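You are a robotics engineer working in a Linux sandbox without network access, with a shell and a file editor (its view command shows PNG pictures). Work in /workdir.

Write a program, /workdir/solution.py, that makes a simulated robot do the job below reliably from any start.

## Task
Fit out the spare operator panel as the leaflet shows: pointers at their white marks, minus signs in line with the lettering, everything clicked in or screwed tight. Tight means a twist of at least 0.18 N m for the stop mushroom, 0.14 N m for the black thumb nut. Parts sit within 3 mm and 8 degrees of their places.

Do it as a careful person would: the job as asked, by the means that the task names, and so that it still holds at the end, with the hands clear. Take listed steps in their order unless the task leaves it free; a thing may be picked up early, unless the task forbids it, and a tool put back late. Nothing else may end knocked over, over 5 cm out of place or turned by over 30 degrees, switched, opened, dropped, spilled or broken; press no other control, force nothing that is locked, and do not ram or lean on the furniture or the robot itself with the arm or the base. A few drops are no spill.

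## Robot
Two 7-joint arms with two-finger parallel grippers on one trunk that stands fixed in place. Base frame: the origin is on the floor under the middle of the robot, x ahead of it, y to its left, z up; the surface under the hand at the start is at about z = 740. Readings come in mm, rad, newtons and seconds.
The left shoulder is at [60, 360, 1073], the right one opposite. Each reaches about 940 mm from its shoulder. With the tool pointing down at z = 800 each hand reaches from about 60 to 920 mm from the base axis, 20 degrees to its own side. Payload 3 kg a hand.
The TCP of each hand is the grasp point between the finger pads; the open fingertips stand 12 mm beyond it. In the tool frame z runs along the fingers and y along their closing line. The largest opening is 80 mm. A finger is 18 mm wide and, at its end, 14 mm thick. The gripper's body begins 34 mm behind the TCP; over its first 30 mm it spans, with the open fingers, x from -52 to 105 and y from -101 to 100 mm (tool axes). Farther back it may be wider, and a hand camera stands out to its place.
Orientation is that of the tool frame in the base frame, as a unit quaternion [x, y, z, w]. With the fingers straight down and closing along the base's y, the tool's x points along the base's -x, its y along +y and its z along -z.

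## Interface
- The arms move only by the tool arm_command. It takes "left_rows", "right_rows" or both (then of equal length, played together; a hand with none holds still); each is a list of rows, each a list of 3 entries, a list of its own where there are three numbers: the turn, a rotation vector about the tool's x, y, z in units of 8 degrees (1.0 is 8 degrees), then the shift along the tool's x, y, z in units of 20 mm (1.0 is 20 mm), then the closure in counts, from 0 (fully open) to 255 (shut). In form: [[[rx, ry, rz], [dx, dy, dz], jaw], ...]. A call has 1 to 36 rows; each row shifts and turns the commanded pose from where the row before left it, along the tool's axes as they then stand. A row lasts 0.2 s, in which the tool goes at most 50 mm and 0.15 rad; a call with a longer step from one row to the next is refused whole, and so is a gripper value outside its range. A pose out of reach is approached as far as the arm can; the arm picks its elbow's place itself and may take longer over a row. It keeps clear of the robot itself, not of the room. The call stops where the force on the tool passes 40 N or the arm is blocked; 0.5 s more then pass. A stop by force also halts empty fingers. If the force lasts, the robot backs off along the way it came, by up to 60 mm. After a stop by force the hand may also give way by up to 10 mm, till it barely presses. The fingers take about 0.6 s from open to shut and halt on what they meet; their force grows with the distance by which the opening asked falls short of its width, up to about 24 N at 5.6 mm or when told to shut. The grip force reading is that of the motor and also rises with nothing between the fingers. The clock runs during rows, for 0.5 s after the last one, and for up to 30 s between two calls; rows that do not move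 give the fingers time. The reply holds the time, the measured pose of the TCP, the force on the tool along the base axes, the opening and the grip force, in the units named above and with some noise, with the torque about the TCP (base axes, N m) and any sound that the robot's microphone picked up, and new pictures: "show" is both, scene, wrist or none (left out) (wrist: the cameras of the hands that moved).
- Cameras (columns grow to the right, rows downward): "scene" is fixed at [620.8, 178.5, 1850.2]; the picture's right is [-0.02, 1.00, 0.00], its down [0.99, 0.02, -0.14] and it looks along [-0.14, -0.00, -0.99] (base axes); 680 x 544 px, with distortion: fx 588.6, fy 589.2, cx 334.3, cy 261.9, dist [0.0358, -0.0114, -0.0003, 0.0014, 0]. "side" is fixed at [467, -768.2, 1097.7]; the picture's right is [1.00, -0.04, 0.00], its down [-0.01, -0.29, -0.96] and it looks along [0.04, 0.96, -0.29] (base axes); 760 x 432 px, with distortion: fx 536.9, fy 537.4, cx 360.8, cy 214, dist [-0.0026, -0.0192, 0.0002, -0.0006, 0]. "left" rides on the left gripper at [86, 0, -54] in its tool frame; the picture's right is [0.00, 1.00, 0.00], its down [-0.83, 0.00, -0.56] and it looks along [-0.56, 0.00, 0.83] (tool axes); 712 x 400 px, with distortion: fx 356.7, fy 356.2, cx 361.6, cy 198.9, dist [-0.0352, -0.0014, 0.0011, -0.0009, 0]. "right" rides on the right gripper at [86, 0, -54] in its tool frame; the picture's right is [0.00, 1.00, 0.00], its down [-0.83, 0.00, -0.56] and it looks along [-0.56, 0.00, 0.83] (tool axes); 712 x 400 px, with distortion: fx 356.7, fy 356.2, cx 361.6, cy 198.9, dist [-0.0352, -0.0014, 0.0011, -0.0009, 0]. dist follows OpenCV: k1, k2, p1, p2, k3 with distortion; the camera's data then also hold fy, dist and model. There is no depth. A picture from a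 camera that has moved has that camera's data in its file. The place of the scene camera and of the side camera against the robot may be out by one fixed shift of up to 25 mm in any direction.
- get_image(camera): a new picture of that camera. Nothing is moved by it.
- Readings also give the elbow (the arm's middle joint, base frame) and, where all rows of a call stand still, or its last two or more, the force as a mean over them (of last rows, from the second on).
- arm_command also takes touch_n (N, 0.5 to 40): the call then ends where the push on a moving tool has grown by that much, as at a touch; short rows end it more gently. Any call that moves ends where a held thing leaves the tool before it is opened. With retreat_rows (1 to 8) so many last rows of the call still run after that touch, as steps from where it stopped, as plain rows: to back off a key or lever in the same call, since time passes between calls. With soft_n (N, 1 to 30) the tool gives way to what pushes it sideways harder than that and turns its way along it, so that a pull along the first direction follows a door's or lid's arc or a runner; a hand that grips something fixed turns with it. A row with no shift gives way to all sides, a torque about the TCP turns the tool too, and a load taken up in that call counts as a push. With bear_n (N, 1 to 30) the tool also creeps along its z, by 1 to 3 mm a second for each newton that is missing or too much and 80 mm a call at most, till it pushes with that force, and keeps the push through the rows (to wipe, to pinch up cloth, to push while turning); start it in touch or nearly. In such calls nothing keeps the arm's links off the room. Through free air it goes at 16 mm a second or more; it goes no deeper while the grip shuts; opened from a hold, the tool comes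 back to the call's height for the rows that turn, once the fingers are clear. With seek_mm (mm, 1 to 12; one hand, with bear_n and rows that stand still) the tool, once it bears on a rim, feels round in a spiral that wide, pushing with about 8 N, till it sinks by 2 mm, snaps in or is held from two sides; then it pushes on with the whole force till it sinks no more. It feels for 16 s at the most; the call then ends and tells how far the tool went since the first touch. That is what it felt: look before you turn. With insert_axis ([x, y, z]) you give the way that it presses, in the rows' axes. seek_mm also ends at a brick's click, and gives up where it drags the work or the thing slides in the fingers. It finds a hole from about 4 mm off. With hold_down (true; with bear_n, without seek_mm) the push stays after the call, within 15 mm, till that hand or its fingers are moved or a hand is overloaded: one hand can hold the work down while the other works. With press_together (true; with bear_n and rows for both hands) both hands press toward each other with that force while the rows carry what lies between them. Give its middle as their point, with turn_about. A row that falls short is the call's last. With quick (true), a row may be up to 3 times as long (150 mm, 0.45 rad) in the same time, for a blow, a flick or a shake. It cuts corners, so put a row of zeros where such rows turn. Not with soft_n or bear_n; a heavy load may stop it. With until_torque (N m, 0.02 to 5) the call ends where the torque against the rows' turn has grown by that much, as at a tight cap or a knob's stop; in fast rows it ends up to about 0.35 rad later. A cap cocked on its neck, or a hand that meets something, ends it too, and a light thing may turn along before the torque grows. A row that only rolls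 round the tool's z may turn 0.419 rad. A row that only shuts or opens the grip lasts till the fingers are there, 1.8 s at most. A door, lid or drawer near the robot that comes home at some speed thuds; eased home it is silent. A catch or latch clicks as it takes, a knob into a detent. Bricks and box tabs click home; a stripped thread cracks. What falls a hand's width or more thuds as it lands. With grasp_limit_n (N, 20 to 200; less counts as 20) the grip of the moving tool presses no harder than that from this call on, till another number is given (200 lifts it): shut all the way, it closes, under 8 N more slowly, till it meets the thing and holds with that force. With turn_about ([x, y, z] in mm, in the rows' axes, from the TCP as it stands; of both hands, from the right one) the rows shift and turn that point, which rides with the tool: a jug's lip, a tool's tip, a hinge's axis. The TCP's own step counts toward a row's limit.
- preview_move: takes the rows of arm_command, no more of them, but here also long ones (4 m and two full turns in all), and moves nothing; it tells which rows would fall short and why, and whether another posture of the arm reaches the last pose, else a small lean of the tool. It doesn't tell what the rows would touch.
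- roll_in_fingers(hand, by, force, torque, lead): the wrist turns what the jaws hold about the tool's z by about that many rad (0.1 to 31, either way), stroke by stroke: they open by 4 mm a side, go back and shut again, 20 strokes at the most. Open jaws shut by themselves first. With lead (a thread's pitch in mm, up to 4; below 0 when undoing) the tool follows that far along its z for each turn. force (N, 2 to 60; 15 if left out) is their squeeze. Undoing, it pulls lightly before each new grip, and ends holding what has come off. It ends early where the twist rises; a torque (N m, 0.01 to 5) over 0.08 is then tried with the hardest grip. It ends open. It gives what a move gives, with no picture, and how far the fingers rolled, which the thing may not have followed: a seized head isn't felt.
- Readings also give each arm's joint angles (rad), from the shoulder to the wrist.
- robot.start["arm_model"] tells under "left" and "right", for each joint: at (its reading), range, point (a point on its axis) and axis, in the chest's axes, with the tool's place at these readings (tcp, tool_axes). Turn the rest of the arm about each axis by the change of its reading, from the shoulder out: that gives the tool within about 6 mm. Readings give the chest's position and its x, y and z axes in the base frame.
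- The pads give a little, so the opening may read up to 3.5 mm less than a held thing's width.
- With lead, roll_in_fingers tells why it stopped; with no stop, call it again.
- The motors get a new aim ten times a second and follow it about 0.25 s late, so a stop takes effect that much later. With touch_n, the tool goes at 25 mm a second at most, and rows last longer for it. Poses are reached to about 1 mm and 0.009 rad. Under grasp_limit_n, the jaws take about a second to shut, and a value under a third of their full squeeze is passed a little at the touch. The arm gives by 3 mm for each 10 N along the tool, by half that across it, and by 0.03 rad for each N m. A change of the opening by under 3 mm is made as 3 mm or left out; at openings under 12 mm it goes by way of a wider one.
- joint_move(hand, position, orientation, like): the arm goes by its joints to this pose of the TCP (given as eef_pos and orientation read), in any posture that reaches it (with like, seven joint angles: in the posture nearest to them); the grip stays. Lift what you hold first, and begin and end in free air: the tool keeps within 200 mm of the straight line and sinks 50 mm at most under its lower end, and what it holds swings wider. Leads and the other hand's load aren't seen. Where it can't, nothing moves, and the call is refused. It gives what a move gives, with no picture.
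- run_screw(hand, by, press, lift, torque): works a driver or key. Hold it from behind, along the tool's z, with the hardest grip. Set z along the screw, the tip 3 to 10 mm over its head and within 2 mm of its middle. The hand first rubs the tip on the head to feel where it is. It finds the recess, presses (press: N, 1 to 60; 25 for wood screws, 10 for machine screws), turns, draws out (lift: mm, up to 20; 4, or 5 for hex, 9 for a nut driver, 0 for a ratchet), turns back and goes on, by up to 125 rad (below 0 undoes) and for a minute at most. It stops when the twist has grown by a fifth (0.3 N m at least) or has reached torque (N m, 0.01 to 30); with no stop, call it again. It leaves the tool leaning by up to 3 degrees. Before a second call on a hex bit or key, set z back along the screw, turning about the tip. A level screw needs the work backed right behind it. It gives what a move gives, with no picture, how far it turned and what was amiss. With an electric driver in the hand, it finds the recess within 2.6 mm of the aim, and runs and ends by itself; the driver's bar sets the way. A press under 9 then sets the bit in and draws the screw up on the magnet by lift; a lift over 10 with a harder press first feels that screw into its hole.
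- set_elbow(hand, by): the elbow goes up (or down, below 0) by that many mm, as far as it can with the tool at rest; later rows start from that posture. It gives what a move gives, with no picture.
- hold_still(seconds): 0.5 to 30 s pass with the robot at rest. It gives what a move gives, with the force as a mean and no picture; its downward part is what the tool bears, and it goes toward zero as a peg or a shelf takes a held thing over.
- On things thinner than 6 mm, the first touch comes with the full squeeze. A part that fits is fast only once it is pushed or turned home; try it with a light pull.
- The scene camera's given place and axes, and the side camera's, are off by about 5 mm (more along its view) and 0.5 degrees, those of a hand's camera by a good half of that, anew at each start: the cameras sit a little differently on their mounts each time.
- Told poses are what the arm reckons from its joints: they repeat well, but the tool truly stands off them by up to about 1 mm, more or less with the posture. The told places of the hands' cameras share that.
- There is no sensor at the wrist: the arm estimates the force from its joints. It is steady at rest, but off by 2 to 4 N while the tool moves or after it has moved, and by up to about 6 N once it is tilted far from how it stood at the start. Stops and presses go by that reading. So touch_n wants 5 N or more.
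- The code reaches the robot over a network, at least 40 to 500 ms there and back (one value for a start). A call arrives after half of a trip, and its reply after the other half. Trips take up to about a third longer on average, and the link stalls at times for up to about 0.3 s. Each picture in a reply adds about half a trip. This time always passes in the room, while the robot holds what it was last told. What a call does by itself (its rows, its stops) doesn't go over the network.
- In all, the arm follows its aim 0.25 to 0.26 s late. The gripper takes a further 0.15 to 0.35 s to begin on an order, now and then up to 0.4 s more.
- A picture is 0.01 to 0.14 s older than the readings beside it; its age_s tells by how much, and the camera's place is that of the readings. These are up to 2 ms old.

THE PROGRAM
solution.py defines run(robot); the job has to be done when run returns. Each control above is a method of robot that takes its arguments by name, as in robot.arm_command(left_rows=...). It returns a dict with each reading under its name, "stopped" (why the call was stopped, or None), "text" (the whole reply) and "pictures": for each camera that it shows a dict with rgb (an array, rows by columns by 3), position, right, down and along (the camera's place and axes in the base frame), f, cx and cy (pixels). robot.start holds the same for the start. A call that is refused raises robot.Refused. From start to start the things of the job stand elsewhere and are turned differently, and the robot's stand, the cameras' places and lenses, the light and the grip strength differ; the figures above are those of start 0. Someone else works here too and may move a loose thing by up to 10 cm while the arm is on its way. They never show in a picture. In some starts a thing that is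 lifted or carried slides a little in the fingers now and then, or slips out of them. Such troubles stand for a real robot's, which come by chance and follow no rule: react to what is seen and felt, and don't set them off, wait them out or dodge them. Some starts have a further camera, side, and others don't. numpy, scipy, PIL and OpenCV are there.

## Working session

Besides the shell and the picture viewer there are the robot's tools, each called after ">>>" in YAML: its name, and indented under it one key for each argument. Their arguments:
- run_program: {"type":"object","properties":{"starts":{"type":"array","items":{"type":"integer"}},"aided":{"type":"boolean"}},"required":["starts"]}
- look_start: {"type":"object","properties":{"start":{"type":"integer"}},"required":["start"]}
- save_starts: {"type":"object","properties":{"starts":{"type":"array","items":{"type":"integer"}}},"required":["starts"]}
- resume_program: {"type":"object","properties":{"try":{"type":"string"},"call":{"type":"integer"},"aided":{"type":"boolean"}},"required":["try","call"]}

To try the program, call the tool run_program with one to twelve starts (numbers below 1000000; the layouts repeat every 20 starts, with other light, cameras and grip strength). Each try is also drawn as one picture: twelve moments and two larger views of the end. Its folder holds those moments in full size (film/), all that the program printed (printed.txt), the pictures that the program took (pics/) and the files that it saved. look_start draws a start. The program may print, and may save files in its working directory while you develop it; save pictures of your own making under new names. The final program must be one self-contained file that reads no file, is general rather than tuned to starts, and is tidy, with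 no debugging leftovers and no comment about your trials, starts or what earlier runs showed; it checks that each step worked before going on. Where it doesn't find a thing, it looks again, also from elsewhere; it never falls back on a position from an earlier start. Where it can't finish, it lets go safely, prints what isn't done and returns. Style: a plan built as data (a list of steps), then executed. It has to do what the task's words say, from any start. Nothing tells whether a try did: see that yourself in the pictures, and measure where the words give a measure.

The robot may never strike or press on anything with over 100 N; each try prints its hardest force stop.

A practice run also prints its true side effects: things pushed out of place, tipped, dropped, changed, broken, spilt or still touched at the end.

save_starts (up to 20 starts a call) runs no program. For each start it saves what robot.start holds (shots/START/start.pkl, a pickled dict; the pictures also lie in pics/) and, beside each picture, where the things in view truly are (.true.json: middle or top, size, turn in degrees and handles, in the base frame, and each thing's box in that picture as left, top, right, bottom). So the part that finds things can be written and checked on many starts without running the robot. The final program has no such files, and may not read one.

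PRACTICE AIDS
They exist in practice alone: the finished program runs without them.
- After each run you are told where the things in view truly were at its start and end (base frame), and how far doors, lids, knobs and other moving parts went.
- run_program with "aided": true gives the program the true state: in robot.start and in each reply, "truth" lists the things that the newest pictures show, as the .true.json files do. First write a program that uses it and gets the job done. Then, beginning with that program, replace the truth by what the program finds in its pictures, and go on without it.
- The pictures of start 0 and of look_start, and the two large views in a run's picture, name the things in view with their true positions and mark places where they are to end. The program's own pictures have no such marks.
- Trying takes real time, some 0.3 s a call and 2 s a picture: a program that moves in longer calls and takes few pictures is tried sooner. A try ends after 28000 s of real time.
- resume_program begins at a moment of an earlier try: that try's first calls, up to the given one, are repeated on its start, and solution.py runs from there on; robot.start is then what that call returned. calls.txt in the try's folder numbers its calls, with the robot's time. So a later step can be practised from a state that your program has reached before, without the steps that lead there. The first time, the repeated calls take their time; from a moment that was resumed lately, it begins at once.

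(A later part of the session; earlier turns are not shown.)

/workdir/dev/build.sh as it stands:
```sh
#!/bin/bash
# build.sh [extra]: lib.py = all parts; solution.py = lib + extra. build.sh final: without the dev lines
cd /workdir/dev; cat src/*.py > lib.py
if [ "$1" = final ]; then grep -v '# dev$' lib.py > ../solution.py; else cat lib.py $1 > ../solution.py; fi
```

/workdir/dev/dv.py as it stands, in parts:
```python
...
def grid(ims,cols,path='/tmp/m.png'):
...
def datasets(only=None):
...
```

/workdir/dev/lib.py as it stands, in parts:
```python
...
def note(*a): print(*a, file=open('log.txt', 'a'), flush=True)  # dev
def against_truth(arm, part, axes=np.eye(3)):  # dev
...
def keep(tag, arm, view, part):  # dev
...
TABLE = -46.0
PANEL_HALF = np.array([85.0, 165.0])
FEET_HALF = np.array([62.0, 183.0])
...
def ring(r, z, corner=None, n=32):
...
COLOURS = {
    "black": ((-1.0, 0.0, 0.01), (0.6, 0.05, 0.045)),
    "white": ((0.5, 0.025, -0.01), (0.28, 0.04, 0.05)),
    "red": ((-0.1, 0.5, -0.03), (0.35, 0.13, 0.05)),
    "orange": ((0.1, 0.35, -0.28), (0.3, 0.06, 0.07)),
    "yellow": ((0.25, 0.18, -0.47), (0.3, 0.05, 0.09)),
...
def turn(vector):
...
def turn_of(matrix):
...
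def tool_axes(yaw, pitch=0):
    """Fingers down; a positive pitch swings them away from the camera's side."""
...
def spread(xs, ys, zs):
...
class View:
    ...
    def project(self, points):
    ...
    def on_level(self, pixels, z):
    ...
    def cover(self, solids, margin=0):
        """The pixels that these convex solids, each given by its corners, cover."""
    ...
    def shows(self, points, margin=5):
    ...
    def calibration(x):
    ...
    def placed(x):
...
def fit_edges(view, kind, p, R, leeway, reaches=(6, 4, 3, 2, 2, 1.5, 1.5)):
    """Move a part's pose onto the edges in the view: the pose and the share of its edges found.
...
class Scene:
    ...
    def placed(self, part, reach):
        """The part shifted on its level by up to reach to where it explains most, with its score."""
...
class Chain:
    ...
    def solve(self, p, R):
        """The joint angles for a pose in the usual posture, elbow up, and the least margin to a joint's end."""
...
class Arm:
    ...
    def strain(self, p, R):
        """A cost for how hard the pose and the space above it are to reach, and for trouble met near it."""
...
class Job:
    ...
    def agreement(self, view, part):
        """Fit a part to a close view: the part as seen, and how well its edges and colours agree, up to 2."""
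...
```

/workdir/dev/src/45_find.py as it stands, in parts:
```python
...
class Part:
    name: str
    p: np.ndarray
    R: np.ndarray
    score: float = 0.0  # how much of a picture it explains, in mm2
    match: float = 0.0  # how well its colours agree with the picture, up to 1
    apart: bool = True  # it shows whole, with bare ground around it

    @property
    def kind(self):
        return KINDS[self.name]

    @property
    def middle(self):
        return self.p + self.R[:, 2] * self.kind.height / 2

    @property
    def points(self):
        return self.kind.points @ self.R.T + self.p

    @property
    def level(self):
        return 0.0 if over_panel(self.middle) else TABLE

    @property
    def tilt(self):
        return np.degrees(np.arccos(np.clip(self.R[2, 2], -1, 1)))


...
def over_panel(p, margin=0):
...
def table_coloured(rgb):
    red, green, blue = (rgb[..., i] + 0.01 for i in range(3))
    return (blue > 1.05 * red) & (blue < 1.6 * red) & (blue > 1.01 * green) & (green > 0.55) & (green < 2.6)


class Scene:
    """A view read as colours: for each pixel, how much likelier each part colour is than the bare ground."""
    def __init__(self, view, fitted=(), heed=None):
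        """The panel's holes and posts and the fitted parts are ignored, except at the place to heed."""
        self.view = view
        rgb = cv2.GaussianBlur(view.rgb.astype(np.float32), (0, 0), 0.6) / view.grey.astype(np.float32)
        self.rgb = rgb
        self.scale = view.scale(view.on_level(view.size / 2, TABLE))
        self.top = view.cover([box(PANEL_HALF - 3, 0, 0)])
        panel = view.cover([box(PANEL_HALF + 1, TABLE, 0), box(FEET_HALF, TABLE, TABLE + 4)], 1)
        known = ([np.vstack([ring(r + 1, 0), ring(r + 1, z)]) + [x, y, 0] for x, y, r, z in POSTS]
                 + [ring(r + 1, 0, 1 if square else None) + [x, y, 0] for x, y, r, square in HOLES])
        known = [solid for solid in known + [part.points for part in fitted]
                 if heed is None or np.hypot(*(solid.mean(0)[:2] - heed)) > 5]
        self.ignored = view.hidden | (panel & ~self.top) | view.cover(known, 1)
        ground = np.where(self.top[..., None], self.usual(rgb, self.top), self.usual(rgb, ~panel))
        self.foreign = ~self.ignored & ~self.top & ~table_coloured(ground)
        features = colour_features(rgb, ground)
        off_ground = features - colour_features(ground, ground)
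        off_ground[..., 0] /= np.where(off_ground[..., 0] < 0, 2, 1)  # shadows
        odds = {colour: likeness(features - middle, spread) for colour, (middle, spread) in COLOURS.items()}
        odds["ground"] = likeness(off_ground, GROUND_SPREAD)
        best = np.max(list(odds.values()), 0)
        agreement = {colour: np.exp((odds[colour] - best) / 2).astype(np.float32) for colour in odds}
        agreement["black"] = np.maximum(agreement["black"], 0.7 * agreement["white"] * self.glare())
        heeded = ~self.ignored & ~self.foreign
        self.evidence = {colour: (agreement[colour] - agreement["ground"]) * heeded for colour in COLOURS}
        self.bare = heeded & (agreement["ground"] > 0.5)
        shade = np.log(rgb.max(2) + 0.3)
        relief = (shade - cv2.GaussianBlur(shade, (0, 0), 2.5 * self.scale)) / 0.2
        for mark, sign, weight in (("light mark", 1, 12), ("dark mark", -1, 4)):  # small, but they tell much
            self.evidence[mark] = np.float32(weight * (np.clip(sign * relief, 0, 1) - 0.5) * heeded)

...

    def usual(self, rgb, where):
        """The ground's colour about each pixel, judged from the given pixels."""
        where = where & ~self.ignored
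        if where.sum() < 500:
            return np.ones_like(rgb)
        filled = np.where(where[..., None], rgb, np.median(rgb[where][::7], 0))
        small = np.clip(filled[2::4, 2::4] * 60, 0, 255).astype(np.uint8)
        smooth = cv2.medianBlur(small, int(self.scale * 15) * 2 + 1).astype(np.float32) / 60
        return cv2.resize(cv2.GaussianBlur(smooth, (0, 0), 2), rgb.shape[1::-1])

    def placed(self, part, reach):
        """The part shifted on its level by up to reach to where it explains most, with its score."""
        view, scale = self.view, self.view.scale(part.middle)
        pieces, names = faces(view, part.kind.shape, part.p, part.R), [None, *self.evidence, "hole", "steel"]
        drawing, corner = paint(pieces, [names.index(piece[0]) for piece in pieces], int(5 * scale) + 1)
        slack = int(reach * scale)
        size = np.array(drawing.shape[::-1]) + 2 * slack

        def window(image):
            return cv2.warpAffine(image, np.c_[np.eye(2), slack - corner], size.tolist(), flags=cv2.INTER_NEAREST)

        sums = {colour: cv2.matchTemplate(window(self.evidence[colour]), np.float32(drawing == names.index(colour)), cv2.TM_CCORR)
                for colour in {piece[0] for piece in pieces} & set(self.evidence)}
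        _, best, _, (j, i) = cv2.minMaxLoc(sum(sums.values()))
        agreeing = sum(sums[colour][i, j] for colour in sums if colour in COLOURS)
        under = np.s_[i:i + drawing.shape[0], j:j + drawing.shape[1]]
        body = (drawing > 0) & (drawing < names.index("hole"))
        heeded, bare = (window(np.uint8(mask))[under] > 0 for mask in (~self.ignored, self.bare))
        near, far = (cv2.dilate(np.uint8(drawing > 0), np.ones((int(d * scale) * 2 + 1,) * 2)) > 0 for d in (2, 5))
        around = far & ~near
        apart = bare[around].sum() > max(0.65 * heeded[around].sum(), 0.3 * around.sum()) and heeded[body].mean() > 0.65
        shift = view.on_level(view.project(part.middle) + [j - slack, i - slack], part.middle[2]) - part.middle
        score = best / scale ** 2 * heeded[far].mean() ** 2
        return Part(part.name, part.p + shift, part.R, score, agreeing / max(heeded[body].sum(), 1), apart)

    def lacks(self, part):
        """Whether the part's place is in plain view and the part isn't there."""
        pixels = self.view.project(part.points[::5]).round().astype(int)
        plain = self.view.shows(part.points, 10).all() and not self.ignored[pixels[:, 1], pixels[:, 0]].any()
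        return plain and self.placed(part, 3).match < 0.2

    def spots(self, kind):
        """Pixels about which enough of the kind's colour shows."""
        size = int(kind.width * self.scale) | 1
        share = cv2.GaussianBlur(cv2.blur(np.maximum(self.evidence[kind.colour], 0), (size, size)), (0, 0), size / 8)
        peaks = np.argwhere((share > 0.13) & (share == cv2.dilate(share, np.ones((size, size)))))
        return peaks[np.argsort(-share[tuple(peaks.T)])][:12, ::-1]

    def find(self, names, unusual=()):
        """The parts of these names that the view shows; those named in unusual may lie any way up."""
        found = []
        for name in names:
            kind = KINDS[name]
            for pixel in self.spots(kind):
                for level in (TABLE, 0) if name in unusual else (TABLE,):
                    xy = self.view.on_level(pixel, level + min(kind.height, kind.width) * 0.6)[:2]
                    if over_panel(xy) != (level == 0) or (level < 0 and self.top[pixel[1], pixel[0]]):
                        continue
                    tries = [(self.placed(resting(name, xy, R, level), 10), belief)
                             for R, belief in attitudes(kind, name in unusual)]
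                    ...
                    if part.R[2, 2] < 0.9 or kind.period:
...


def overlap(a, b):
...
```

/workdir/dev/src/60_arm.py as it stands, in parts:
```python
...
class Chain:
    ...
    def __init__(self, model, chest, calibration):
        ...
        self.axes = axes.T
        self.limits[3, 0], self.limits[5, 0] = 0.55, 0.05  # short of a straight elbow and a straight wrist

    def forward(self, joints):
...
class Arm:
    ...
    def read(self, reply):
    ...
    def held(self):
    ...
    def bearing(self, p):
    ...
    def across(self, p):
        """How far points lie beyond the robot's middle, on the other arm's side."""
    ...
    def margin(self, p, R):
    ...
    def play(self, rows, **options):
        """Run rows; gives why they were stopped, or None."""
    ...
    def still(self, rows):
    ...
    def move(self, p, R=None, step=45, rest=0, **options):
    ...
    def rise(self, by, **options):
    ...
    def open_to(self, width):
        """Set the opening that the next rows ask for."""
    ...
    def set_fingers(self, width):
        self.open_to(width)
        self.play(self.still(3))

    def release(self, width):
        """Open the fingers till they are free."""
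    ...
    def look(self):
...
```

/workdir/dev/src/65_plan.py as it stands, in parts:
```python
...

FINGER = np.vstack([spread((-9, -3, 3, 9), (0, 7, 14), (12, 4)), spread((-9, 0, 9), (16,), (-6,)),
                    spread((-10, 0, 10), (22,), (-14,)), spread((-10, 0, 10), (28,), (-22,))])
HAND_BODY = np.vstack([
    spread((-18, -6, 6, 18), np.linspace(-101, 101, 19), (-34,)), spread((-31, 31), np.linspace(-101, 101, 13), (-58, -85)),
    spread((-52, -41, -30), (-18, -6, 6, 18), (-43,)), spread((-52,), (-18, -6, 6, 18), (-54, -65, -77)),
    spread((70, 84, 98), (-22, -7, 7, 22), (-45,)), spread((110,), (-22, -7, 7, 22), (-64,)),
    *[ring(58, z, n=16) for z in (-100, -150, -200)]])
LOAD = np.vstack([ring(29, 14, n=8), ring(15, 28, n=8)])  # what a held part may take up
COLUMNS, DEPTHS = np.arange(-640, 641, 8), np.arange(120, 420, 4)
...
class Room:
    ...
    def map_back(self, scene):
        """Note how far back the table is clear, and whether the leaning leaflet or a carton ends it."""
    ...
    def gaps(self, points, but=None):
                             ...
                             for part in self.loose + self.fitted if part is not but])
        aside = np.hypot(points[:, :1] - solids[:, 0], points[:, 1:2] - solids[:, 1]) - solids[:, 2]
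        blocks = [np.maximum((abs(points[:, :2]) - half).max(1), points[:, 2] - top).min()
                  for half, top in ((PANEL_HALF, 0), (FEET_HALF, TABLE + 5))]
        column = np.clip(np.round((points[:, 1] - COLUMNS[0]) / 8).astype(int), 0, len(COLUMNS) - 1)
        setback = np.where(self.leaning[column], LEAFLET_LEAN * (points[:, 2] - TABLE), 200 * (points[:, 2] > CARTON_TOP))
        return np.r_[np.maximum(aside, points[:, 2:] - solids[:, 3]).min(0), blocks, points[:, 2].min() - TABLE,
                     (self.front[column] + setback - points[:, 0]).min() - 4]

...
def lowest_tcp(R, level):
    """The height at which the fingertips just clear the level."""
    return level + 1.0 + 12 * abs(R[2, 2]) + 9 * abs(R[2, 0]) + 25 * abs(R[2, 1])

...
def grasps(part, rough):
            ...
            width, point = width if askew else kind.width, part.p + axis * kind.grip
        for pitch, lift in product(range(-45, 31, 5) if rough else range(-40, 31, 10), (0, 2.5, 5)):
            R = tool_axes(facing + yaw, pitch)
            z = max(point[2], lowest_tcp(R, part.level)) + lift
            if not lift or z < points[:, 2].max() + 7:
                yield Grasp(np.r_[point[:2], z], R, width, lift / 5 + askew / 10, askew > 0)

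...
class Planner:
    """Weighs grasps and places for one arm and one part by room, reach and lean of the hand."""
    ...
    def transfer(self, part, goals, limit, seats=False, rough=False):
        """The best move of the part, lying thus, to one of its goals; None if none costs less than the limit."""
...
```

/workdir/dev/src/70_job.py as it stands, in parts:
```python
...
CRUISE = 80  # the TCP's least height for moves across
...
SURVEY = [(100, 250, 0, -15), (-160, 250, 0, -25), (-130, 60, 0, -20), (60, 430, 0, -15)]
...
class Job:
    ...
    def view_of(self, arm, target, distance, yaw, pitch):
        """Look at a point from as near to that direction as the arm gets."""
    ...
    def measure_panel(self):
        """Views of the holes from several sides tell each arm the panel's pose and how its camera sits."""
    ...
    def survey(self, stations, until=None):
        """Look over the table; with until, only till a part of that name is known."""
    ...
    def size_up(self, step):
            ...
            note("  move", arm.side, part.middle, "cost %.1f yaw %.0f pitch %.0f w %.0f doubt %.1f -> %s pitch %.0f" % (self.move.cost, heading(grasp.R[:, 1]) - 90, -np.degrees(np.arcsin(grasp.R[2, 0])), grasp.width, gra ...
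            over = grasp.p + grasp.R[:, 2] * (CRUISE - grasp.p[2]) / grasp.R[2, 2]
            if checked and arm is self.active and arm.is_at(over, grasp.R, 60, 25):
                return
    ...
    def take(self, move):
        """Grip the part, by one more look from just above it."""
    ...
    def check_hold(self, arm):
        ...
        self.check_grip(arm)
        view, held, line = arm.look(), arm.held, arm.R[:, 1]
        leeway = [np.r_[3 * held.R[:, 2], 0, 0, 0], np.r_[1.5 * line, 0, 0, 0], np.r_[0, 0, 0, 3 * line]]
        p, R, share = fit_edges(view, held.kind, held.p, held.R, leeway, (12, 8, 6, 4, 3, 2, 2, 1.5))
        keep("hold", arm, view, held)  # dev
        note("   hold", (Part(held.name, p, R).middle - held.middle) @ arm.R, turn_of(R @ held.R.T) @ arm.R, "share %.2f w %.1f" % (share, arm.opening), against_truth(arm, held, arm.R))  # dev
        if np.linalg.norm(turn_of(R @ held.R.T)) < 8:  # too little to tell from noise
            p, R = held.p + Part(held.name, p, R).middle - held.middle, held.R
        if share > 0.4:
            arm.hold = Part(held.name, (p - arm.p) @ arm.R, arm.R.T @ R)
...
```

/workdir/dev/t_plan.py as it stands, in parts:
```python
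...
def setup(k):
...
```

```bash
cd /workdir/dev && export OMP_NUM_THREADS=1 && cat t_plan.py; cat t_find.py; cat > a.py <<'E'
from t_plan import *
E
sed -n 20,62p ../runs/022_start11/log.txt | cut -c1-170
```

```text
from dv import *
from multiprocessing import Pool
import os
cv2.setNumThreads(1)
class Rb: pass
def setup(k):
    d=next(datasets([k])); rb=Rb(); rb.start=pickle.load(open('../shots/%d/start.pkl'%k,'rb'))
    arms=[Arm(rb,s) for s in ('left','right')]
    for a in arms: a.adopt(d['C'][a.side])
    room=Room(); S=[Scene(v) for v in d['V']]
    if not os.path.exists('/tmp/inv%d.pkl'%k): pickle.dump([(f.name,f.p,f.R) for f in distinct([f for s in S for f in s.find(KINDS)],[s.name for s in PLAN])],open('/tmp/inv%d.pkl'%k,'wb'))
    room.loose=[Part(*a) for a in pickle.load(open('/tmp/inv%d.pkl'%k,'rb'))]
    for s in S: room.map_back(s)
    return d,arms,room
def one(k):
    d,arms,room=setup(k); out='%d n%d:'%(k,len(room.loose)); tmax=0
    U,V=np.meshgrid(np.arange(400,60,-4.),np.arange(720,-720,-4.),indexing='ij'); P=np.stack([U,V,0*U-46],-1); acc=np.zeros(U.shape+(3,),np.uint8)
    for i in (3,7,0,4): v=d['V'][i]; m=v.shows(P); acc[m]=v.sample(v.rgb,P)[m]
    for y,f,l in zip(COLUMNS,room.front,room.leaning): cv2.circle(acc,(int((720-y)/4),int((400-f)/4)),1,(0,255,0) if l else (255,0,0),-1)
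    for step in PLAN:
        for it in range(4):
            t=time.time(); part=min([p for p in room.loose if p.name==step.name],key=lambda p:np.linalg.norm(p.p-step.home.p))
            m=choose(room,arms,part,step); tmax=max(tmax,time.time()-t)
            cost,g,arm,pl=(m.cost,m.grasp,m.arm,m.place) if m else (np.inf,0,0,0)
            if cost==np.inf: out+=' [%s NONE %s]'%(step.name,part.middle.round()[:2]); room.loose.remove(part); break
            room.loose.remove(part)
            seated=np.allclose(pl.goal.p,step.home.p)
            if pl.goal.level<0: out+=' [%s MOVE %s%s c%.0f p%.0f w%.0f d%.1f]'%(step.name,part.middle[:2].round().astype(int).tolist(),arm.side[0],cost,pitch_of(g.R),g.width,g.doubt)
            elif not seated: out+=' tip%s%.0f/%.0f'%(arm.side[0],pitch_of(pl.R),cost)
            elif pitch_of(g.R)>1 or cost>4: out+=' (%s c%.1f p%.0f s%.1f)'%(step.name,cost,pitch_of(g.R),pl.short)
            if seated: room.fitted.append(step.home); break
            room.loose.append(pl.goal)
    return out+' t%.1f'%tmax,acc
if __name__=='__main__':
    R=Pool(2).map(one,list(map(int,sys.argv[1:])) or range(20),1)
    for r in R: print(r[0])
    grid([r[1] for r in R],4)
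from dv import *
import collections
from multiprocessing import Pool
cv2.setNumThreads(1)
def one(k):
    d=next(datasets([k])); bad=[]; ok=[]; allf=[]; t0=time.time()
    for v in d['V']:
        F=Scene(v).find(KINDS); allf.append(F)
    for v,F in zip(d['V'],allf):
        for t in d['truth']:
            m=[f for f in F if np.hypot(*(f.middle-t.middle)[:2])<8]
            if m and m[0].name==t.name:
                f=m[0]; e=turn_of(f.R@t.R.T)[2]; ok.append((t.name,f.match,np.hypot(*(f.middle-t.middle)[:2]),abs(wrapped(e,t.kind.period or 360)) if t.kind.period or t.kind.lying else 0))
            elif m: bad.append(crop(v,m[0],text='%d wrong\n%s\n%.2f'%(k,m[0].name,m[0].match)))
            elif v.shows(t.points,8).all() and not v.cover([box(PANEL_HALF,TABLE,0)])[tuple(v.project(t.middle).astype(int)[::-1])]:
                bad.append(crop(v,t,outline=False,text='%d miss\n%.2f'%(k,Scene(v).placed(t,4).match)))
        for f in F:
            if all(np.hypot(*(f.middle-t.middle)[:2])>=8 for t in d['truth']):
                n=sum(any(g.name==f.name and overlap(g,f) for g in G) for G in allf)
                if f.name not in('stop mushroom','thumb nut','plus keycap') or (n<2 and f.match<0.6): bad.append(crop(v,f,text='%d extra\n%s\n%.2f'%(k,f.name,f.match)))
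                else: ok.append((f.name,f.match,0,0))
    WANT=list(KINDS)+['knob','knob','plus keycap','minus keycap']; inv=[]
    for sel in ((0,1,4,5),range(8)):
        I=distinct([f for i in sel for f in allf[i]],WANT); inv=I
        miss=[t.name for t in d['truth'] if not any(f.name==t.name and np.hypot(*(f.middle-t.middle)[:2])<7 and (abs(wrapped(turn_of(f.R@t.R.T)[2],t.kind.period or 360))<25 or not(t.kind.period or t.kind.lying)) for f in I)]
        if miss or len(I)!=19: print(k,len(sel),len(I),miss)
    pickle.dump([(f.name,f.p,f.R) for f in inv],open('inv%d.pkl'%k,'wb'))
    return bad,ok,time.time()-t0
if __name__=='__main__':
    R=Pool(2).map(one,list(map(int,sys.argv[1:])) or range(20))
    bad=sum((r[0] for r in R),[]); print(len(bad),sum(len(r[1]) for r in R),R[0][2]); grid(bad[:98],14)
    for n in KINDS:
        a=np.array([o[1:] for r in R for o in r[1] if o[0]==n] or [[0,0,0]]); print('%-14s'%n,len(a),np.percentile(a[:,0],[0,5,50]),np.percentile(a[:,1],[50,100]),np.percentile(a[:,2],[50,95,100]))
STEP green lens (53, 62) attempt 2 t 110.0
  move left [146.9  75.8 -34.8] cost 11.3 yaw -138 pitch -0 w 29 doubt 1.0 -> [-309.3  -64.6  -33.9] pitch 0
   sight [147.3  75.9 -34.8] tilt 94 match 0.89 n 19 | true-est [-0.3  0.1 -0.2] dyaw 9.2 tilt 94
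  move left [147.3  75.9 -34.8] cost 11.1 yaw -137 pitch -0 w 29 doubt 1.0 -> [-259.5  -14.8  -33.9] pitch 0
   agree [-0.5 -0.4  0. ] turn 1.8 share 0.72 match 0.92 | true-est [-0.1  0.3 -0.2] dyaw 7.4 tilt 94
   grip [ 0.2  0.3 -0.3] w 27.3 of 28.6 [-0.2 -2.6  0.6] 27.0
   hold [ 0.  -0.7 -0.1] [ 0.   0.6 -0. ] share 0.63 w 27.3 | true-est [-0.6 -0.2  0.4] dyaw 7.3 tilt 94
   down [ 0.4 -0.3  0.2] [-1.1 -1.6  3. ] short 0.0
  move right [-250.   -25.   -34.8] cost 6.0 yaw -47 pitch -40 w 22 doubt 0.0 -> [ -14. -146.    0.] pitch 54
   sight [-248.8  -24.   -34.8] tilt 94 match 0.87 n 19 | true-est [-1.2 -2.  -0.2] dyaw 10.6 tilt 94
  move right [-248.8  -24.   -34.8] cost 5.5 yaw -51 pitch -40 w 22 doubt 0.0 -> [ -14. -146.    0.] pitch 54
   agree [-0.8 -1.5  0. ] turn 0.8 share 0.84 match 0.88 | true-est [-0.6 -0.6 -0.2] dyaw 9.7 tilt 94
   grip [0.  0.2 0.1] w 20.7 of 22.0 [ 0.  -1.8 -0.5] 26.5
   hold [ 0.3 -0.1  0.2] [-0.   0.4 -0. ] share 0.62 w 20.7 | true-est [ 2.2  0.6 -1.7] dyaw -163.1 tilt 1
   down [0.3 0.2 0.9] [-2.3  1.   1. ] short 0.0
  move right [ -14. -146.   14.] cost 1.1 yaw 60 pitch -0 w 22 doubt 0.0 -> [ 53.   62.  -10.3] pitch 0
   sight [ -15.3 -148.2   14. ] tilt 0 match 0.97 n 19 | true-est [0.3 0.2 0. ] dyaw -103.0 tilt 0
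  move right [ -15.3 -148.2   14. ] cost 1.0 yaw 60 pitch -0 w 22 doubt 0.0 -> [ 53.   62.  -10.3] pitch 0
   agree [0.  0.2 0. ] turn 0.0 share 0.62 match 0.96 | true-est [0.2 0.1 0. ] dyaw -103.0 tilt 0
   grip [-0.5 -0.1  0.7] w 20.4 of 22.0 [-0.8 -2.5  0.3] 26.6
   hold [-0.   0.1  0.8] [-0.  -2.4 -0. ] share 0.70 w 20.4 | true-est [-0.9  0.7 -0.2] dyaw -103.0 tilt 0
   in [0.2 0.1 1.6] [-1.  -0.2  0.2] underside -8.7 short 0.0
   push [ 0.2 -0.1  0.7] [-9.  -7.1 18. ] False
    heard: snap
   push [ 0.1 -0.5 -0.4] [-11.7  -9.1  23.6] True
   agree [-0.1 -0.1  0. ] turn 0.0 share 0.78 match 0.92 | true-est [0.1 0.1 0.3] dyaw -104.0 tilt 0
STEP orange lens (53, 22) attempt 0 t 238.3
  move left [ 52.  240.6 -34.8] cost 10.4 yaw -87 pitch -0 w 29 doubt 0.0 -> [-286.1  -74.3  -33.9] pitch 0
   sight [ 51.7 240.7 -34.8] tilt 94 match 0.89 n 18 | true-est [-0.7  0.3 -0.2] dyaw 10.8 tilt 94
  move left [ 51.7 240.7 -34.8] cost 9.7 yaw -88 pitch -0 w 29 doubt 0.0 -> [-286.   -74.5  -33.9] pitch 0
   agree [-0.2 -0.1  0. ] turn 0.6 share 0.69 match 0.91 | true-est [-0.5  0.6 -0.2] dyaw 10.2 tilt 94
   grip [ 0.4 -0.3 -0.1] w 27.3 of 28.6 [ 1.1 -1.   1.2] 27.4
   hold [-0.   1.4 -0.3] [-0.   0.2 -0. ] share 0.68 w 27.3 | true-est [ 0.1  0.7 -0.1] dyaw 8.8 tilt 94
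   down [ 0.2 -1.4 -0.4] [ 1.9 -1.3  0.8] short 0.0
  move left [-300.   -75.   -34.8] cost 5.8 yaw -178 pitch -40 w 22 doubt 0.0 -> [ -8. 143.   0.] pitch 54
   reposed [-395.8  -78.7   80.2] [ 0.9  0.2  0.6  2.5 -1.2  0.9 -0.7] [-0.3 -0.6  1.9  2.6 -0.3  0.4 -1.2]
   sight [-301.1  -76.2  -34.8] tilt 94 match 0.87 n 18 | true-est [ 0.1  0.2 -0.2] dyaw 10.5 tilt 94
  move left [-301.1  -76.2  -34.8] cost 5.8 yaw -179 pitch -40 w 22 doubt 0.0 -> [ -8. 143.   0.] pitch 54
   agree [0. 0. 0.] turn -0.1 share 0.90 match 0.90 | true-est [ 0.1  0.1 -0.2] dyaw 10.6 tilt 94
   grip [-0.1 -0.3  0.4] w 21.0 of 22.0 [-0.5 -2.2  1.3] 26.2
   REFUSED [ -6.6 148.3  80. ] [-2.3 -0.6  2.4  2.1  1.4  1.4 -2.6] (array([ 0.1,  0.5,  0.1,  2.1,  1.1,  1.1, -2.5]), np.float64(0.9543146161854033))
   hold [-1.   0.4 -0.7] [ 0.   0.4 -0. ] share 0.61 w 21.0 | true-est [ 0.2  0.4 -2.2] dyaw -167.0 tilt 2
   down [0.3 0.1 0.1] [ 4.  -1.5 -0.3] short 0.0
```

```bash
cd /workdir/dev && export OMP_NUM_THREADS=1 && cat > a.py <<'E'
from t_plan import *
d,arms,room=setup(11)
a=arms[0]; R=tool_axes(-178,-40)
for p in ([-395.8,-78.7,80.2],[-300,-75,-28],[-300,-75,72]):
    p=np.array(p,float); print(a.chain.solve(p,R),a.strain(p,R),p-200*R[:,2]+a.calibration.origin)
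print(a.chain.limits, a.chain.points+a.calibration.origin)
E
python a.py; grep -h reposed ../runs/022*/log.txt | python -c "
import sys,re,numpy as np
n=0
for l in sys.stdin:
    a,b,c=[np.array(x.split(),float) for x in re.findall(r'\[([^\]]*)\]',l)]; n+=1
    if abs(c[2])>0.45: print(l.rstrip())
print(n)"
```

```text
(array([-0.33, -0.62,  1.87,  2.57, -0.26,  0.42, -1.27]), np.float64(0.3679398179509802)) 0.38557723086232465 [  56.01  -84.2  1018.62]
(array([ 0.94,  0.54,  0.29,  2.31, -1.58,  0.79, -0.49]), np.float64(0.7223602252524444)) 0.4165171757838557 [151.81 -80.5  910.42]
(array([-0.65, -0.64,  1.94,  2.54, -0.41,  0.25, -1.31]), np.float64(0.2018332479285252)) 0.4165171757838557 [ 151.81  -80.5  1010.42]
[[-2.86  2.86]
 [-1.73  1.73]
 [-2.86  2.86]
 [ 0.55  3.04]
 [-2.86  2.86]
 [ 0.05  3.12]
 [-3.65  2.08]] [[  60.26  360.38 1072.9 ]
 [  60.26  360.38 1072.9 ]
 [ -23.23  371.44 1377.5 ]
 [  53.55  350.38 1399.3 ]
 [ 396.59  266.03 1227.7 ]
 [ 396.59  266.03 1227.7 ]
 [ 482.38  245.87 1120.7 ]]
   reposed [-253.4  354.1   79.6] [ 0.2 -0.2 -0.2  3.  -2.2  0.4 -0.5] [-0.4 -0.2  0.5  3.  -2.3  0.3 -0.3]
   reposed [-395.8  -78.7   80.2] [ 0.9  0.2  0.6  2.5 -1.2  0.9 -0.7] [-0.3 -0.6  1.9  2.6 -0.3  0.4 -1.2]
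   reposed [-144.3  253.5   79.7] [ 0.4 -0.1 -0.2  2.8 -2.4  0.3 -0.5] [-0.4 -0.1  0.6  2.8 -2.4  0.3 -0.4]
61
```

```bash
cd /workdir/dev && export OMP_NUM_THREADS=1 && python - <<'E'
def sub(p,a,b):
    s=open(p).read(); assert s.count(a)==1,(p,a,s.count(a)); open(p,'w').write(s.replace(a,b))
# ground
sub('src/45_find.py','''    return (blue > 1.05 * red) & (blue < 1.6 * red) & (blue > 1.01 * green) & (green > 0.55) & (green < 2.6)''',
'''    return (blue > 1.08 * red) & (blue < 1.55 * red) & (blue > 1.03 * green) & (green > 0.4) & (green < 2.6)''')
sub('src/45_find.py','''        ground = np.where(self.top[..., None], self.usual(rgb, self.top), self.usual(rgb, ~panel))
        self.foreign = ~self.ignored & ~self.top & ~table_coloured(ground)
''','''        table = cv2.medianBlur(np.uint8(table_coloured(cv2.blur(rgb, (3, 3)))), 7) > 0
        ground = np.where(self.top[..., None], self.usual(rgb, self.top), self.usual(rgb, table & ~panel))
        larger_than_parts = np.ones((int(75 * self.scale) | 1,) * 2)
        self.foreign = cv2.morphologyEx(np.uint8(view.hidden | ~table & ~panel), cv2.MORPH_OPEN, larger_than_parts) > 0
''')
# arm
sub('src/60_arm.py','''        self.limits[3, 0], self.limits[5, 0] = 0.55, 0.05  # short of a straight elbow and a straight wrist
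''','''        self.limits[2] = -1.3, 1.3                          # the elbow stays up,
        self.limits[3, 0], self.limits[5, 0] = 0.55, 0.05  # and neither it nor the wrist gets straight
''')
sub('src/60_arm.py','''        self.open_to(width)
        self.play(self.still(3))
''','''        self.open_to(width)
        if self.play(self.still(3)):  # the fingertips rub on something
            self.rise(1, rest=3)
''')
# hand model
sub('src/65_plan.py','''HAND_BODY = np.vstack([
    spread((-18, -6, 6, 18), np.linspace(-101, 101, 19), (-34,)), spread((-31, 31), np.linspace(-101, 101, 13), (-58, -85)),
    spread((-52, -41, -30), (-18, -6, 6, 18), (-43,)), spread((-52,), (-18, -6, 6, 18), (-54, -65, -77)),
    spread((70, 84, 98), (-22, -7, 7, 22), (-45,)), spread((110,), (-22, -7, 7, 22), (-64,)),
    *[ring(58, z, n=16) for z in (-100, -150, -200)]])
''','''HAND_BODY = np.vstack([  # the palm, the bracket behind it, the camera and the wrist, with some room to spare
    shell(103, (-33, -85), (-33, -57), (-19.5, -32), (19.5, -32), (33, -57), (33, -85)),
    shell(20, (-54, -77), (-54, -41), (-30, -41)), shell(24, (68, -43), (99, -43), (112, -63)),
    *[ring(58, z, n=16) for z in (-100, -150, -200)]])
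''')
sub('src/65_plan.py','''FINGER = np.vstack(''','''def shell(half, *profile):
    """Points 6 mm apart on a surface that runs along y and has this profile in x and z."""
    line = np.vstack([np.linspace(a, b, int(np.hypot(*np.subtract(a, b)) / 6) + 2) for a, b in zip(profile, profile[1:])])
    return np.array([(x, y, z) for x, z in line for y in np.linspace(-half, half, half // 3 + 2)])


FINGER = np.vstack(''')
sub('src/65_plan.py','''        aside = np.hypot(points[:, :1] - solids[:, 0], points[:, 1:2] - solids[:, 1]) - solids[:, 2]
        blocks = [np.maximum((abs(points[:, :2]) - half).max(1), points[:, 2] - top).min()
                  for half, top in ((PANEL_HALF, 0), (FEET_HALF, TABLE + 5))]
''','''        low = points[points[:, 2] <= max(solids[:, 3].max(), points[:, 2].min()) + 25]
        aside = np.hypot(low[:, :1] - solids[:, 0], low[:, 1:2] - solids[:, 1]) - solids[:, 2]
        blocks = [np.maximum((abs(low[:, :2]) - half).max(1), low[:, 2] - top).min()
                  for half, top in ((PANEL_HALF, 0), (FEET_HALF, TABLE + 5))]
''')
sub('src/65_plan.py','np.maximum(aside, points[:, 2:] - solids[:, 3])','np.maximum(aside, low[:, 2:] - solids[:, 3])')
sub('src/65_plan.py','return level + 1.0 + 12','return level + 1.8 + 12')
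sub('src/65_plan.py','''        for pitch, lift in product(range(-45, 31, 5) if rough else range(-40, 31, 10), (0, 2.5, 5)):
            R = tool_axes(facing + yaw, pitch)
            z = max(point[2], lowest_tcp(R, part.level)) + lift
            if not lift or z < points[:, 2].max() + 7:
''','''        for pitch, lift in product(range(-45, 31, 5) if rough else range(-40, 31, 10), np.arange(0, 11 if rough else 6, 2.5)):
            R = tool_axes(facing + yaw, pitch)
            z = max(point[2], lowest_tcp(R, part.level)) + lift
            if not lift or z < (point[2] + 10 if lying else points[:, 2].max() + 7):
''')
sub('src/70_job.py','''            over = grasp.p + grasp.R[:, 2] * (CRUISE - grasp.p[2]) / grasp.R[2, 2]
''','''            back = grasp.R[:2, 2] * (CRUISE - grasp.p[2]) / grasp.R[2, 2]
            over = max((np.r_[grasp.p[:2] + share * back, CRUISE] for share in (1, 0.5, 0)),
                       key=lambda p: min(arm.margin(p, grasp.R), 0.15))
''')
sub('src/70_job.py','''        view, held, line = arm.look(), arm.held, arm.R[:, 1]
        leeway = [np.r_[3 * held.R[:, 2], 0, 0, 0], np.r_[1.5 * line, 0, 0, 0], np.r_[0, 0, 0, 3 * line]]
        p, R, share = fit_edges(view, held.kind, held.p, held.R, leeway, (12, 8, 6, 4, 3, 2, 2, 1.5))
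''','''        view, held = arm.look(), arm.held
        leeway = np.c_[np.array([3 * held.R[:, 2], 1.5 * arm.R[:, 1]]), np.zeros((2, 3))]
        p, R, share = fit_edges(view, held.kind, held.p, held.R, leeway, (12, 8, 6, 4, 3, 2, 2, 1.5))
''')
sub('src/70_job.py','''        if np.linalg.norm(turn_of(R @ held.R.T)) < 8:  # too little to tell from noise
            p, R = held.p + Part(held.name, p, R).middle - held.middle, held.R
''','')
E
./build.sh; cat > x_drop.py <<'E'


def run(robot):
    job = Job(robot); rng = np.random.default_rng(int(robot.start["left_eef_pos"][0] * 10))
    job.measure_panel()
    for scene in job.survey(SURVEY):
        job.room.map_back(scene)
    for part in list(job.room.loose):
        note("STEP", part.name)
        try:
            job.move = None
            for arm in sorted(job.arms, key=lambda a: a.across(part.middle)):
                job.move = job.move or Planner(job.room, arm, part).transfer(part, lambda g: [part], 6)
            if not job.move: note("no way"); continue
            arm, grasp = job.move.arm, job.move.grasp
            job.take(job.move)
            arm.rise(CRUISE - arm.p[2] - rng.uniform(0, 40))
            way = np.r_[rng.normal(0, 1, 2), 0]; way /= np.linalg.norm(way)
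            arm.move(arm.p, turn(rng.normal(0, 4, 3)) @ arm.R)
            arm.open_to(80); arm.hold = None
            arm.move(arm.p + way * 30 * rng.uniform(0.2, 1), step=8, rest=8)
            view = job.view_of(arm, (*arm.p[:2], TABLE), 330, arm.bearing(arm.p), -20)
            keep("far", arm, view, part)
            found = [f for f in Scene(view).find([part.name], [part.name]) if not any(overlap(f, o) for o in job.room.loose)]
            if not found: note("lost"); continue
            new = min(found, key=lambda f: np.linalg.norm(f.p - part.p))
            job.room.loose.append(new)
            note("   dropped", part.middle, new.middle, "%.0f" % new.tilt, against_truth(arm, new))
            for swivel in (0, -75, 75):
                view = job.view_of(arm, new.middle, 215 if new.level else 180, arm.bearing(new.p) + swivel, 0)
                keep("oblique", arm, view, new)
        except Trouble as trouble:
            note("TROUBLE", trouble)
            if job.active.hold: job.active.release(80)
E
./build.sh x_drop.py; (time python t_find.py) 2>&1 | tail -25
```

```text
0 4 19 ['red lens']
8 4 18 ['knob']
12 4 18 []
18 4 18 ['green button']
55 1284 10.807256698608398
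green button   79 [0.62 0.72 0.8 ] [1.12 3.49] [0. 0. 0.]
red button     64 [0.58 0.82 0.88] [0.97 5.15] [0. 0. 0.]
white button   62 [0.59 0.77 0.84] [1.24 4.01] [0. 0. 0.]
blue button    67 [0.45 0.51 0.62] [0.8 5. ] [0. 0. 0.]
green lens     65 [0.7  0.77 0.83] [1.08 7.4 ] [ 11.  18. 170.]
orange lens    68 [0.68 0.72 0.81] [1.21 7.2 ] [ 11.   19.3 151. ]
red lens       72 [0.71 0.78 0.84] [0.89 4.19] [11.  20.9 34. ]
knob           222 [0.36 0.56 0.69] [1.04 5.21] [  3.  10. 143.]
plus keycap    138 [0.35 0.56 0.67] [0.   3.76] [0.   6.15 9.  ]
minus keycap   139 [0.54 0.81 0.84] [0.96 5.95] [ 2.  7. 86.]
stop collar    60 [0.51 0.74 0.96] [1.47 5.33] [0. 0. 0.]
scale ring     57 [0.43 0.59 0.78] [0.93 4.49] [0. 0. 0.]
hand wheel     70 [0.65 0.8  0.85] [0.86 6.12] [0. 0. 0.]
stop mushroom  59 [0.67 0.97 0.99] [0. 0.] [0. 0. 0.]
thumb nut      62 [0.41 0.53 0.65] [0. 0.] [0. 0. 0.]

real	1m47.372s
user	3m13.096s
sys	0m1.784s
```

View /tmp/m.png

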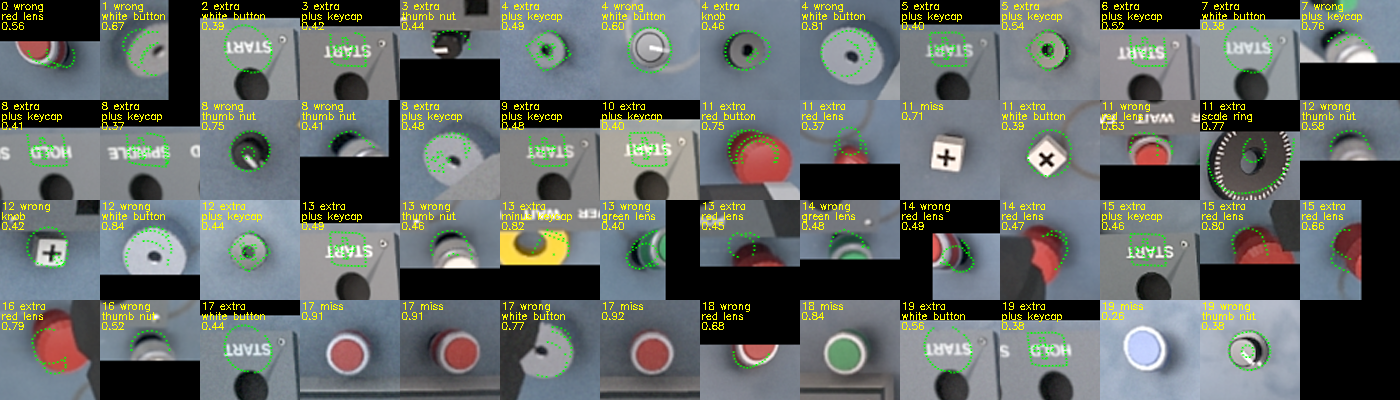

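```bash
cd /workdir/dev && export OMP_NUM_THREADS=1 && cat > a.py <<'E'
from dv import *
ims=[]
def show(v,s):
    m=v.rgb.copy(); m[s.foreign]=m[s.foreign]*0.5+[100,0,100]; m[s.bare]=m[s.bare]*0.7+[0,60,0]; m[s.ignored]=m[s.ignored]*0.5+[0,0,120]; return m
d=next(datasets([9]))
for v in d['V']:
    s=Scene(v)
    for f in s.find(['plus keycap']):
        if f.match<0.5: print(f.middle,f.match); m=show(v,s); cv2.circle(m,tuple(v.project(f.middle).astype(int).tolist()),20,(255,0,0),2); ims.append(m)
d=next(datasets([17])); t=[t for t in d['truth'] if t.name=='red button'][0]; print(t.middle)
for v in d['V']:
    if v.shows(t.points,8).all():
        s=Scene(v); p=s.placed(t,4); print(p.apart,p.match,[f.middle for f in s.find(['red button'])]); m=show(v,s); cv2.circle(m,tuple(v.project(t.middle).astype(int).tolist()),30,(255,0,0),1); ims.append(m)
grid(ims[:4],2)
E
python a.py
```

```text
[-88.17 123.25 -35.95] 0.48195264484084516
[-118.    -17.    -33.25]
False 0.8834369824354951 [array([-118.04,  -16.5 ,  -32.75])]
False 0.9147630565173994 []
False 0.9065828159877232 []
False 0.9159905824943936 []
```

View /tmp/m.png

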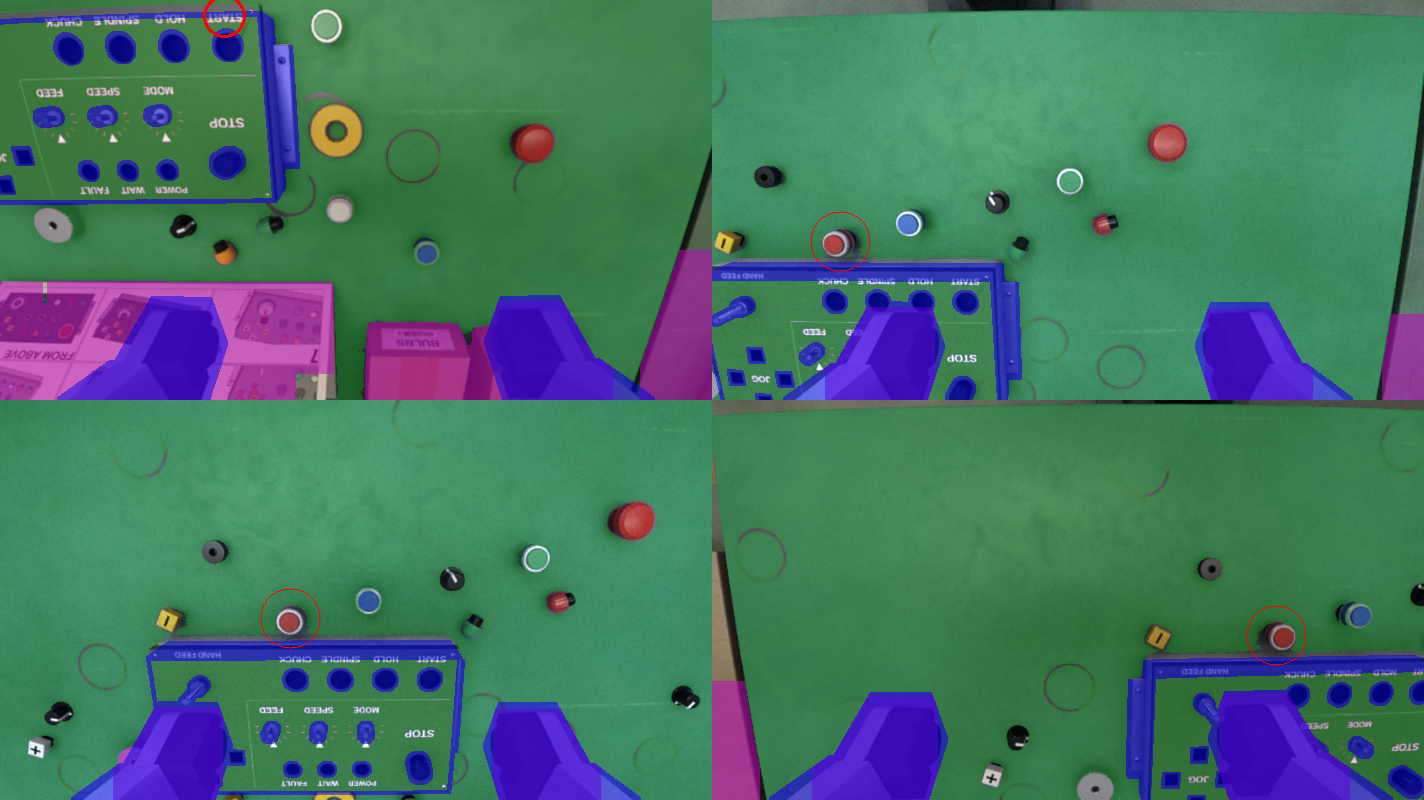

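```bash
cd /workdir/dev && export OMP_NUM_THREADS=1 && cat > sub.py <<'E'
def sub(p,a,b):
    p='/workdir/dev/src/'+p; s=open(p).read(); assert s.count(a)==1,(p,a,s.count(a)); open(p,'w').write(s.replace(a,b))
E
python - <<'E'
from sub import sub
sub('45_find.py','''        heeded = ~self.ignored & ~self.foreign
        self.evidence = {colour: (agreement[colour] - agreement["ground"]) * heeded for colour in COLOURS}
        self.bare = heeded & (agreement["ground"] > 0.5)
''','''        self.evidence = {colour: agreement[colour] - agreement["ground"] for colour in COLOURS}
''')
sub('45_find.py','''np.float32(weight * (np.clip(sign * relief, 0, 1) - 0.5) * heeded)''','''np.float32(weight * (np.clip(sign * relief, 0, 1) - 0.5))''')
sub('45_find.py','''        self.ignored = view.hidden | (panel & ~self.top) | view.cover(known, 1)
        table =''','''        table =''')
sub('45_find.py','''        ground = np.where(self.top[..., None], self.usual(rgb, self.top), self.usual(rgb, table & ~panel))
        larger_than_parts = np.ones((int(75 * self.scale) | 1,) * 2)
        self.foreign = cv2.morphologyEx(np.uint8(view.hidden | ~table & ~panel), cv2.MORPH_OPEN, larger_than_parts) > 0
''','''        larger_than_parts = np.ones((int(75 * self.scale) | 1,) * 2)
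        foreign = cv2.morphologyEx(np.uint8(view.hidden | ~table & ~panel), cv2.MORPH_OPEN, larger_than_parts) > 0
        shown = ~view.hidden & ~view.cover(known, 1)
        self.heeded = {TABLE: shown & ~foreign & ~panel, 0: shown & ~foreign & (top | ~panel)}  # for parts on each level
        ground = np.where(top[..., None], self.usual(top & shown), self.usual(table & self.heeded[TABLE]))
''')
sub('45_find.py','self.top = view.cover','top = view.cover')
sub('45_find.py','''    def usual(self, rgb, where):
        """The ground's colour about each pixel, judged from the given pixels."""
        where = where & ~self.ignored
''','''    def usual(self, where):
        """The ground's colour about each pixel, judged from the given pixels."""
        rgb = self.rgb
''')
sub('45_find.py','''        sums = {colour: cv2.matchTemplate(window(self.evidence[colour]), np.float32(drawing == names.index(colour)), cv2.TM_CCORR)
                for colour in {piece[0] for piece in pieces} & set(self.evidence)}
''','''        heeded = window(np.uint8(self.heeded[part.level]))
        sums = {colour: cv2.matchTemplate(window(self.evidence[colour]) * heeded, np.float32(drawing == names.index(colour)), cv2.TM_CCORR)
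                for colour in {piece[0] for piece in pieces} & set(self.evidence)}
''')
sub('45_find.py','''        heeded, bare = (window(np.uint8(mask))[under] > 0 for mask in (~self.ignored, self.bare))
''','''        heeded = heeded[under] > 0
        bare = heeded & (window(self.evidence[part.kind.colour])[under] < 0.25)
''')
sub('45_find.py','''not self.ignored[pixels[:, 1], pixels[:, 0]].any()''','''self.heeded[part.level][pixels[:, 1], pixels[:, 0]].all()''')
sub('45_find.py','''    def spots(self, kind):
        """Pixels about which enough of the kind's colour shows."""
        size = int(kind.width * self.scale) | 1
        share = cv2.GaussianBlur(cv2.blur(np.maximum(self.evidence[kind.colour], 0), (size, size)), (0, 0), size / 8)
        peaks = np.argwhere((share > 0.13) & (share == cv2.dilate(share, np.ones((size, size)))))
        return peaks[np.argsort(-share[tuple(peaks.T)])][:12, ::-1]
''','''    def spots(self, kind, level):
        """Places on a level about which enough of the kind's colour shows."""
        size = int(kind.width * self.scale) | 1
        share = cv2.blur(np.maximum(self.evidence[kind.colour], 0) * self.heeded[level], (size, size))
        share = cv2.GaussianBlur(share, (0, 0), size / 8)
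        peaks = np.argwhere((share > 0.13) & (share == cv2.dilate(share, np.ones((size, size)))))
        places = [self.view.on_level(peak[::-1], level + min(kind.height, kind.width) * 0.6)[:2]
                  for peak in peaks[np.argsort(-share[tuple(peaks.T)])]]
        return [xy for xy in places if over_panel(xy) == (level == 0)][:12]
''')
sub('45_find.py','''            for pixel in self.spots(kind):
                for level in (TABLE, 0) if name in unusual else (TABLE,):
                    xy = self.view.on_level(pixel, level + min(kind.height, kind.width) * 0.6)[:2]
                    if over_panel(xy) != (level == 0) or (level < 0 and self.top[pixel[1], pixel[0]]):
                        continue
''','''            for level in (TABLE, 0) if name in unusual else (TABLE,):
                for xy in self.spots(kind, level):
''')
sub('45_find.py','''    apart: bool = True  # it shows whole, with bare ground around it''','''    apart: bool = True  # it shows whole, and its colour doesn't go on around it''')
E
./build.sh x_drop.py; (time python t_find.py) 2>&1 | tail -25
```

```text
8 4 19 ['knob']
0 4 19 ['red lens']
190 1284 10.086809635162354
green button   80 [0.69 0.72 0.8 ] [1.12 3.49] [0. 0. 0.]
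red button     65 [0.82 0.85 0.88] [0.96 5.15] [0. 0. 0.]
white button   61 [0.75 0.78 0.84] [1.23 4.01] [0. 0. 0.]
blue button    67 [0.45 0.51 0.62] [0.8 5. ] [0. 0. 0.]
green lens     64 [0.7  0.77 0.83] [1.07 7.4 ] [ 11.    17.85 170.  ]
orange lens    68 [0.68 0.72 0.81] [1.21 7.2 ] [ 11.   23.2 151. ]
red lens       72 [0.71 0.78 0.84] [0.89 4.19] [11.  20.9 34. ]
knob           220 [0.36 0.59 0.69] [1.04 5.21] [  3.5   10.05 143.  ]
plus keycap    141 [0.48 0.57 0.67] [0.   3.76] [0. 7. 9.]
minus keycap   138 [0.72 0.81 0.84] [0.96 5.95] [ 2.  7. 86.]
stop collar    60 [0.92 0.94 0.96] [1.4 5. ] [0. 0. 0.]
scale ring     57 [0.43 0.59 0.78] [0.93 4.49] [0. 0. 0.]
hand wheel     69 [0.65 0.81 0.85] [0.83 6.12] [0. 0. 0.]
stop mushroom  57 [0.97 0.98 0.99] [0. 0.] [0. 0. 0.]
thumb nut      65 [0.41 0.53 0.66] [0. 0.] [0. 0. 0.]

real	1m57.059s
user	3m31.990s
sys	0m0.216s
```

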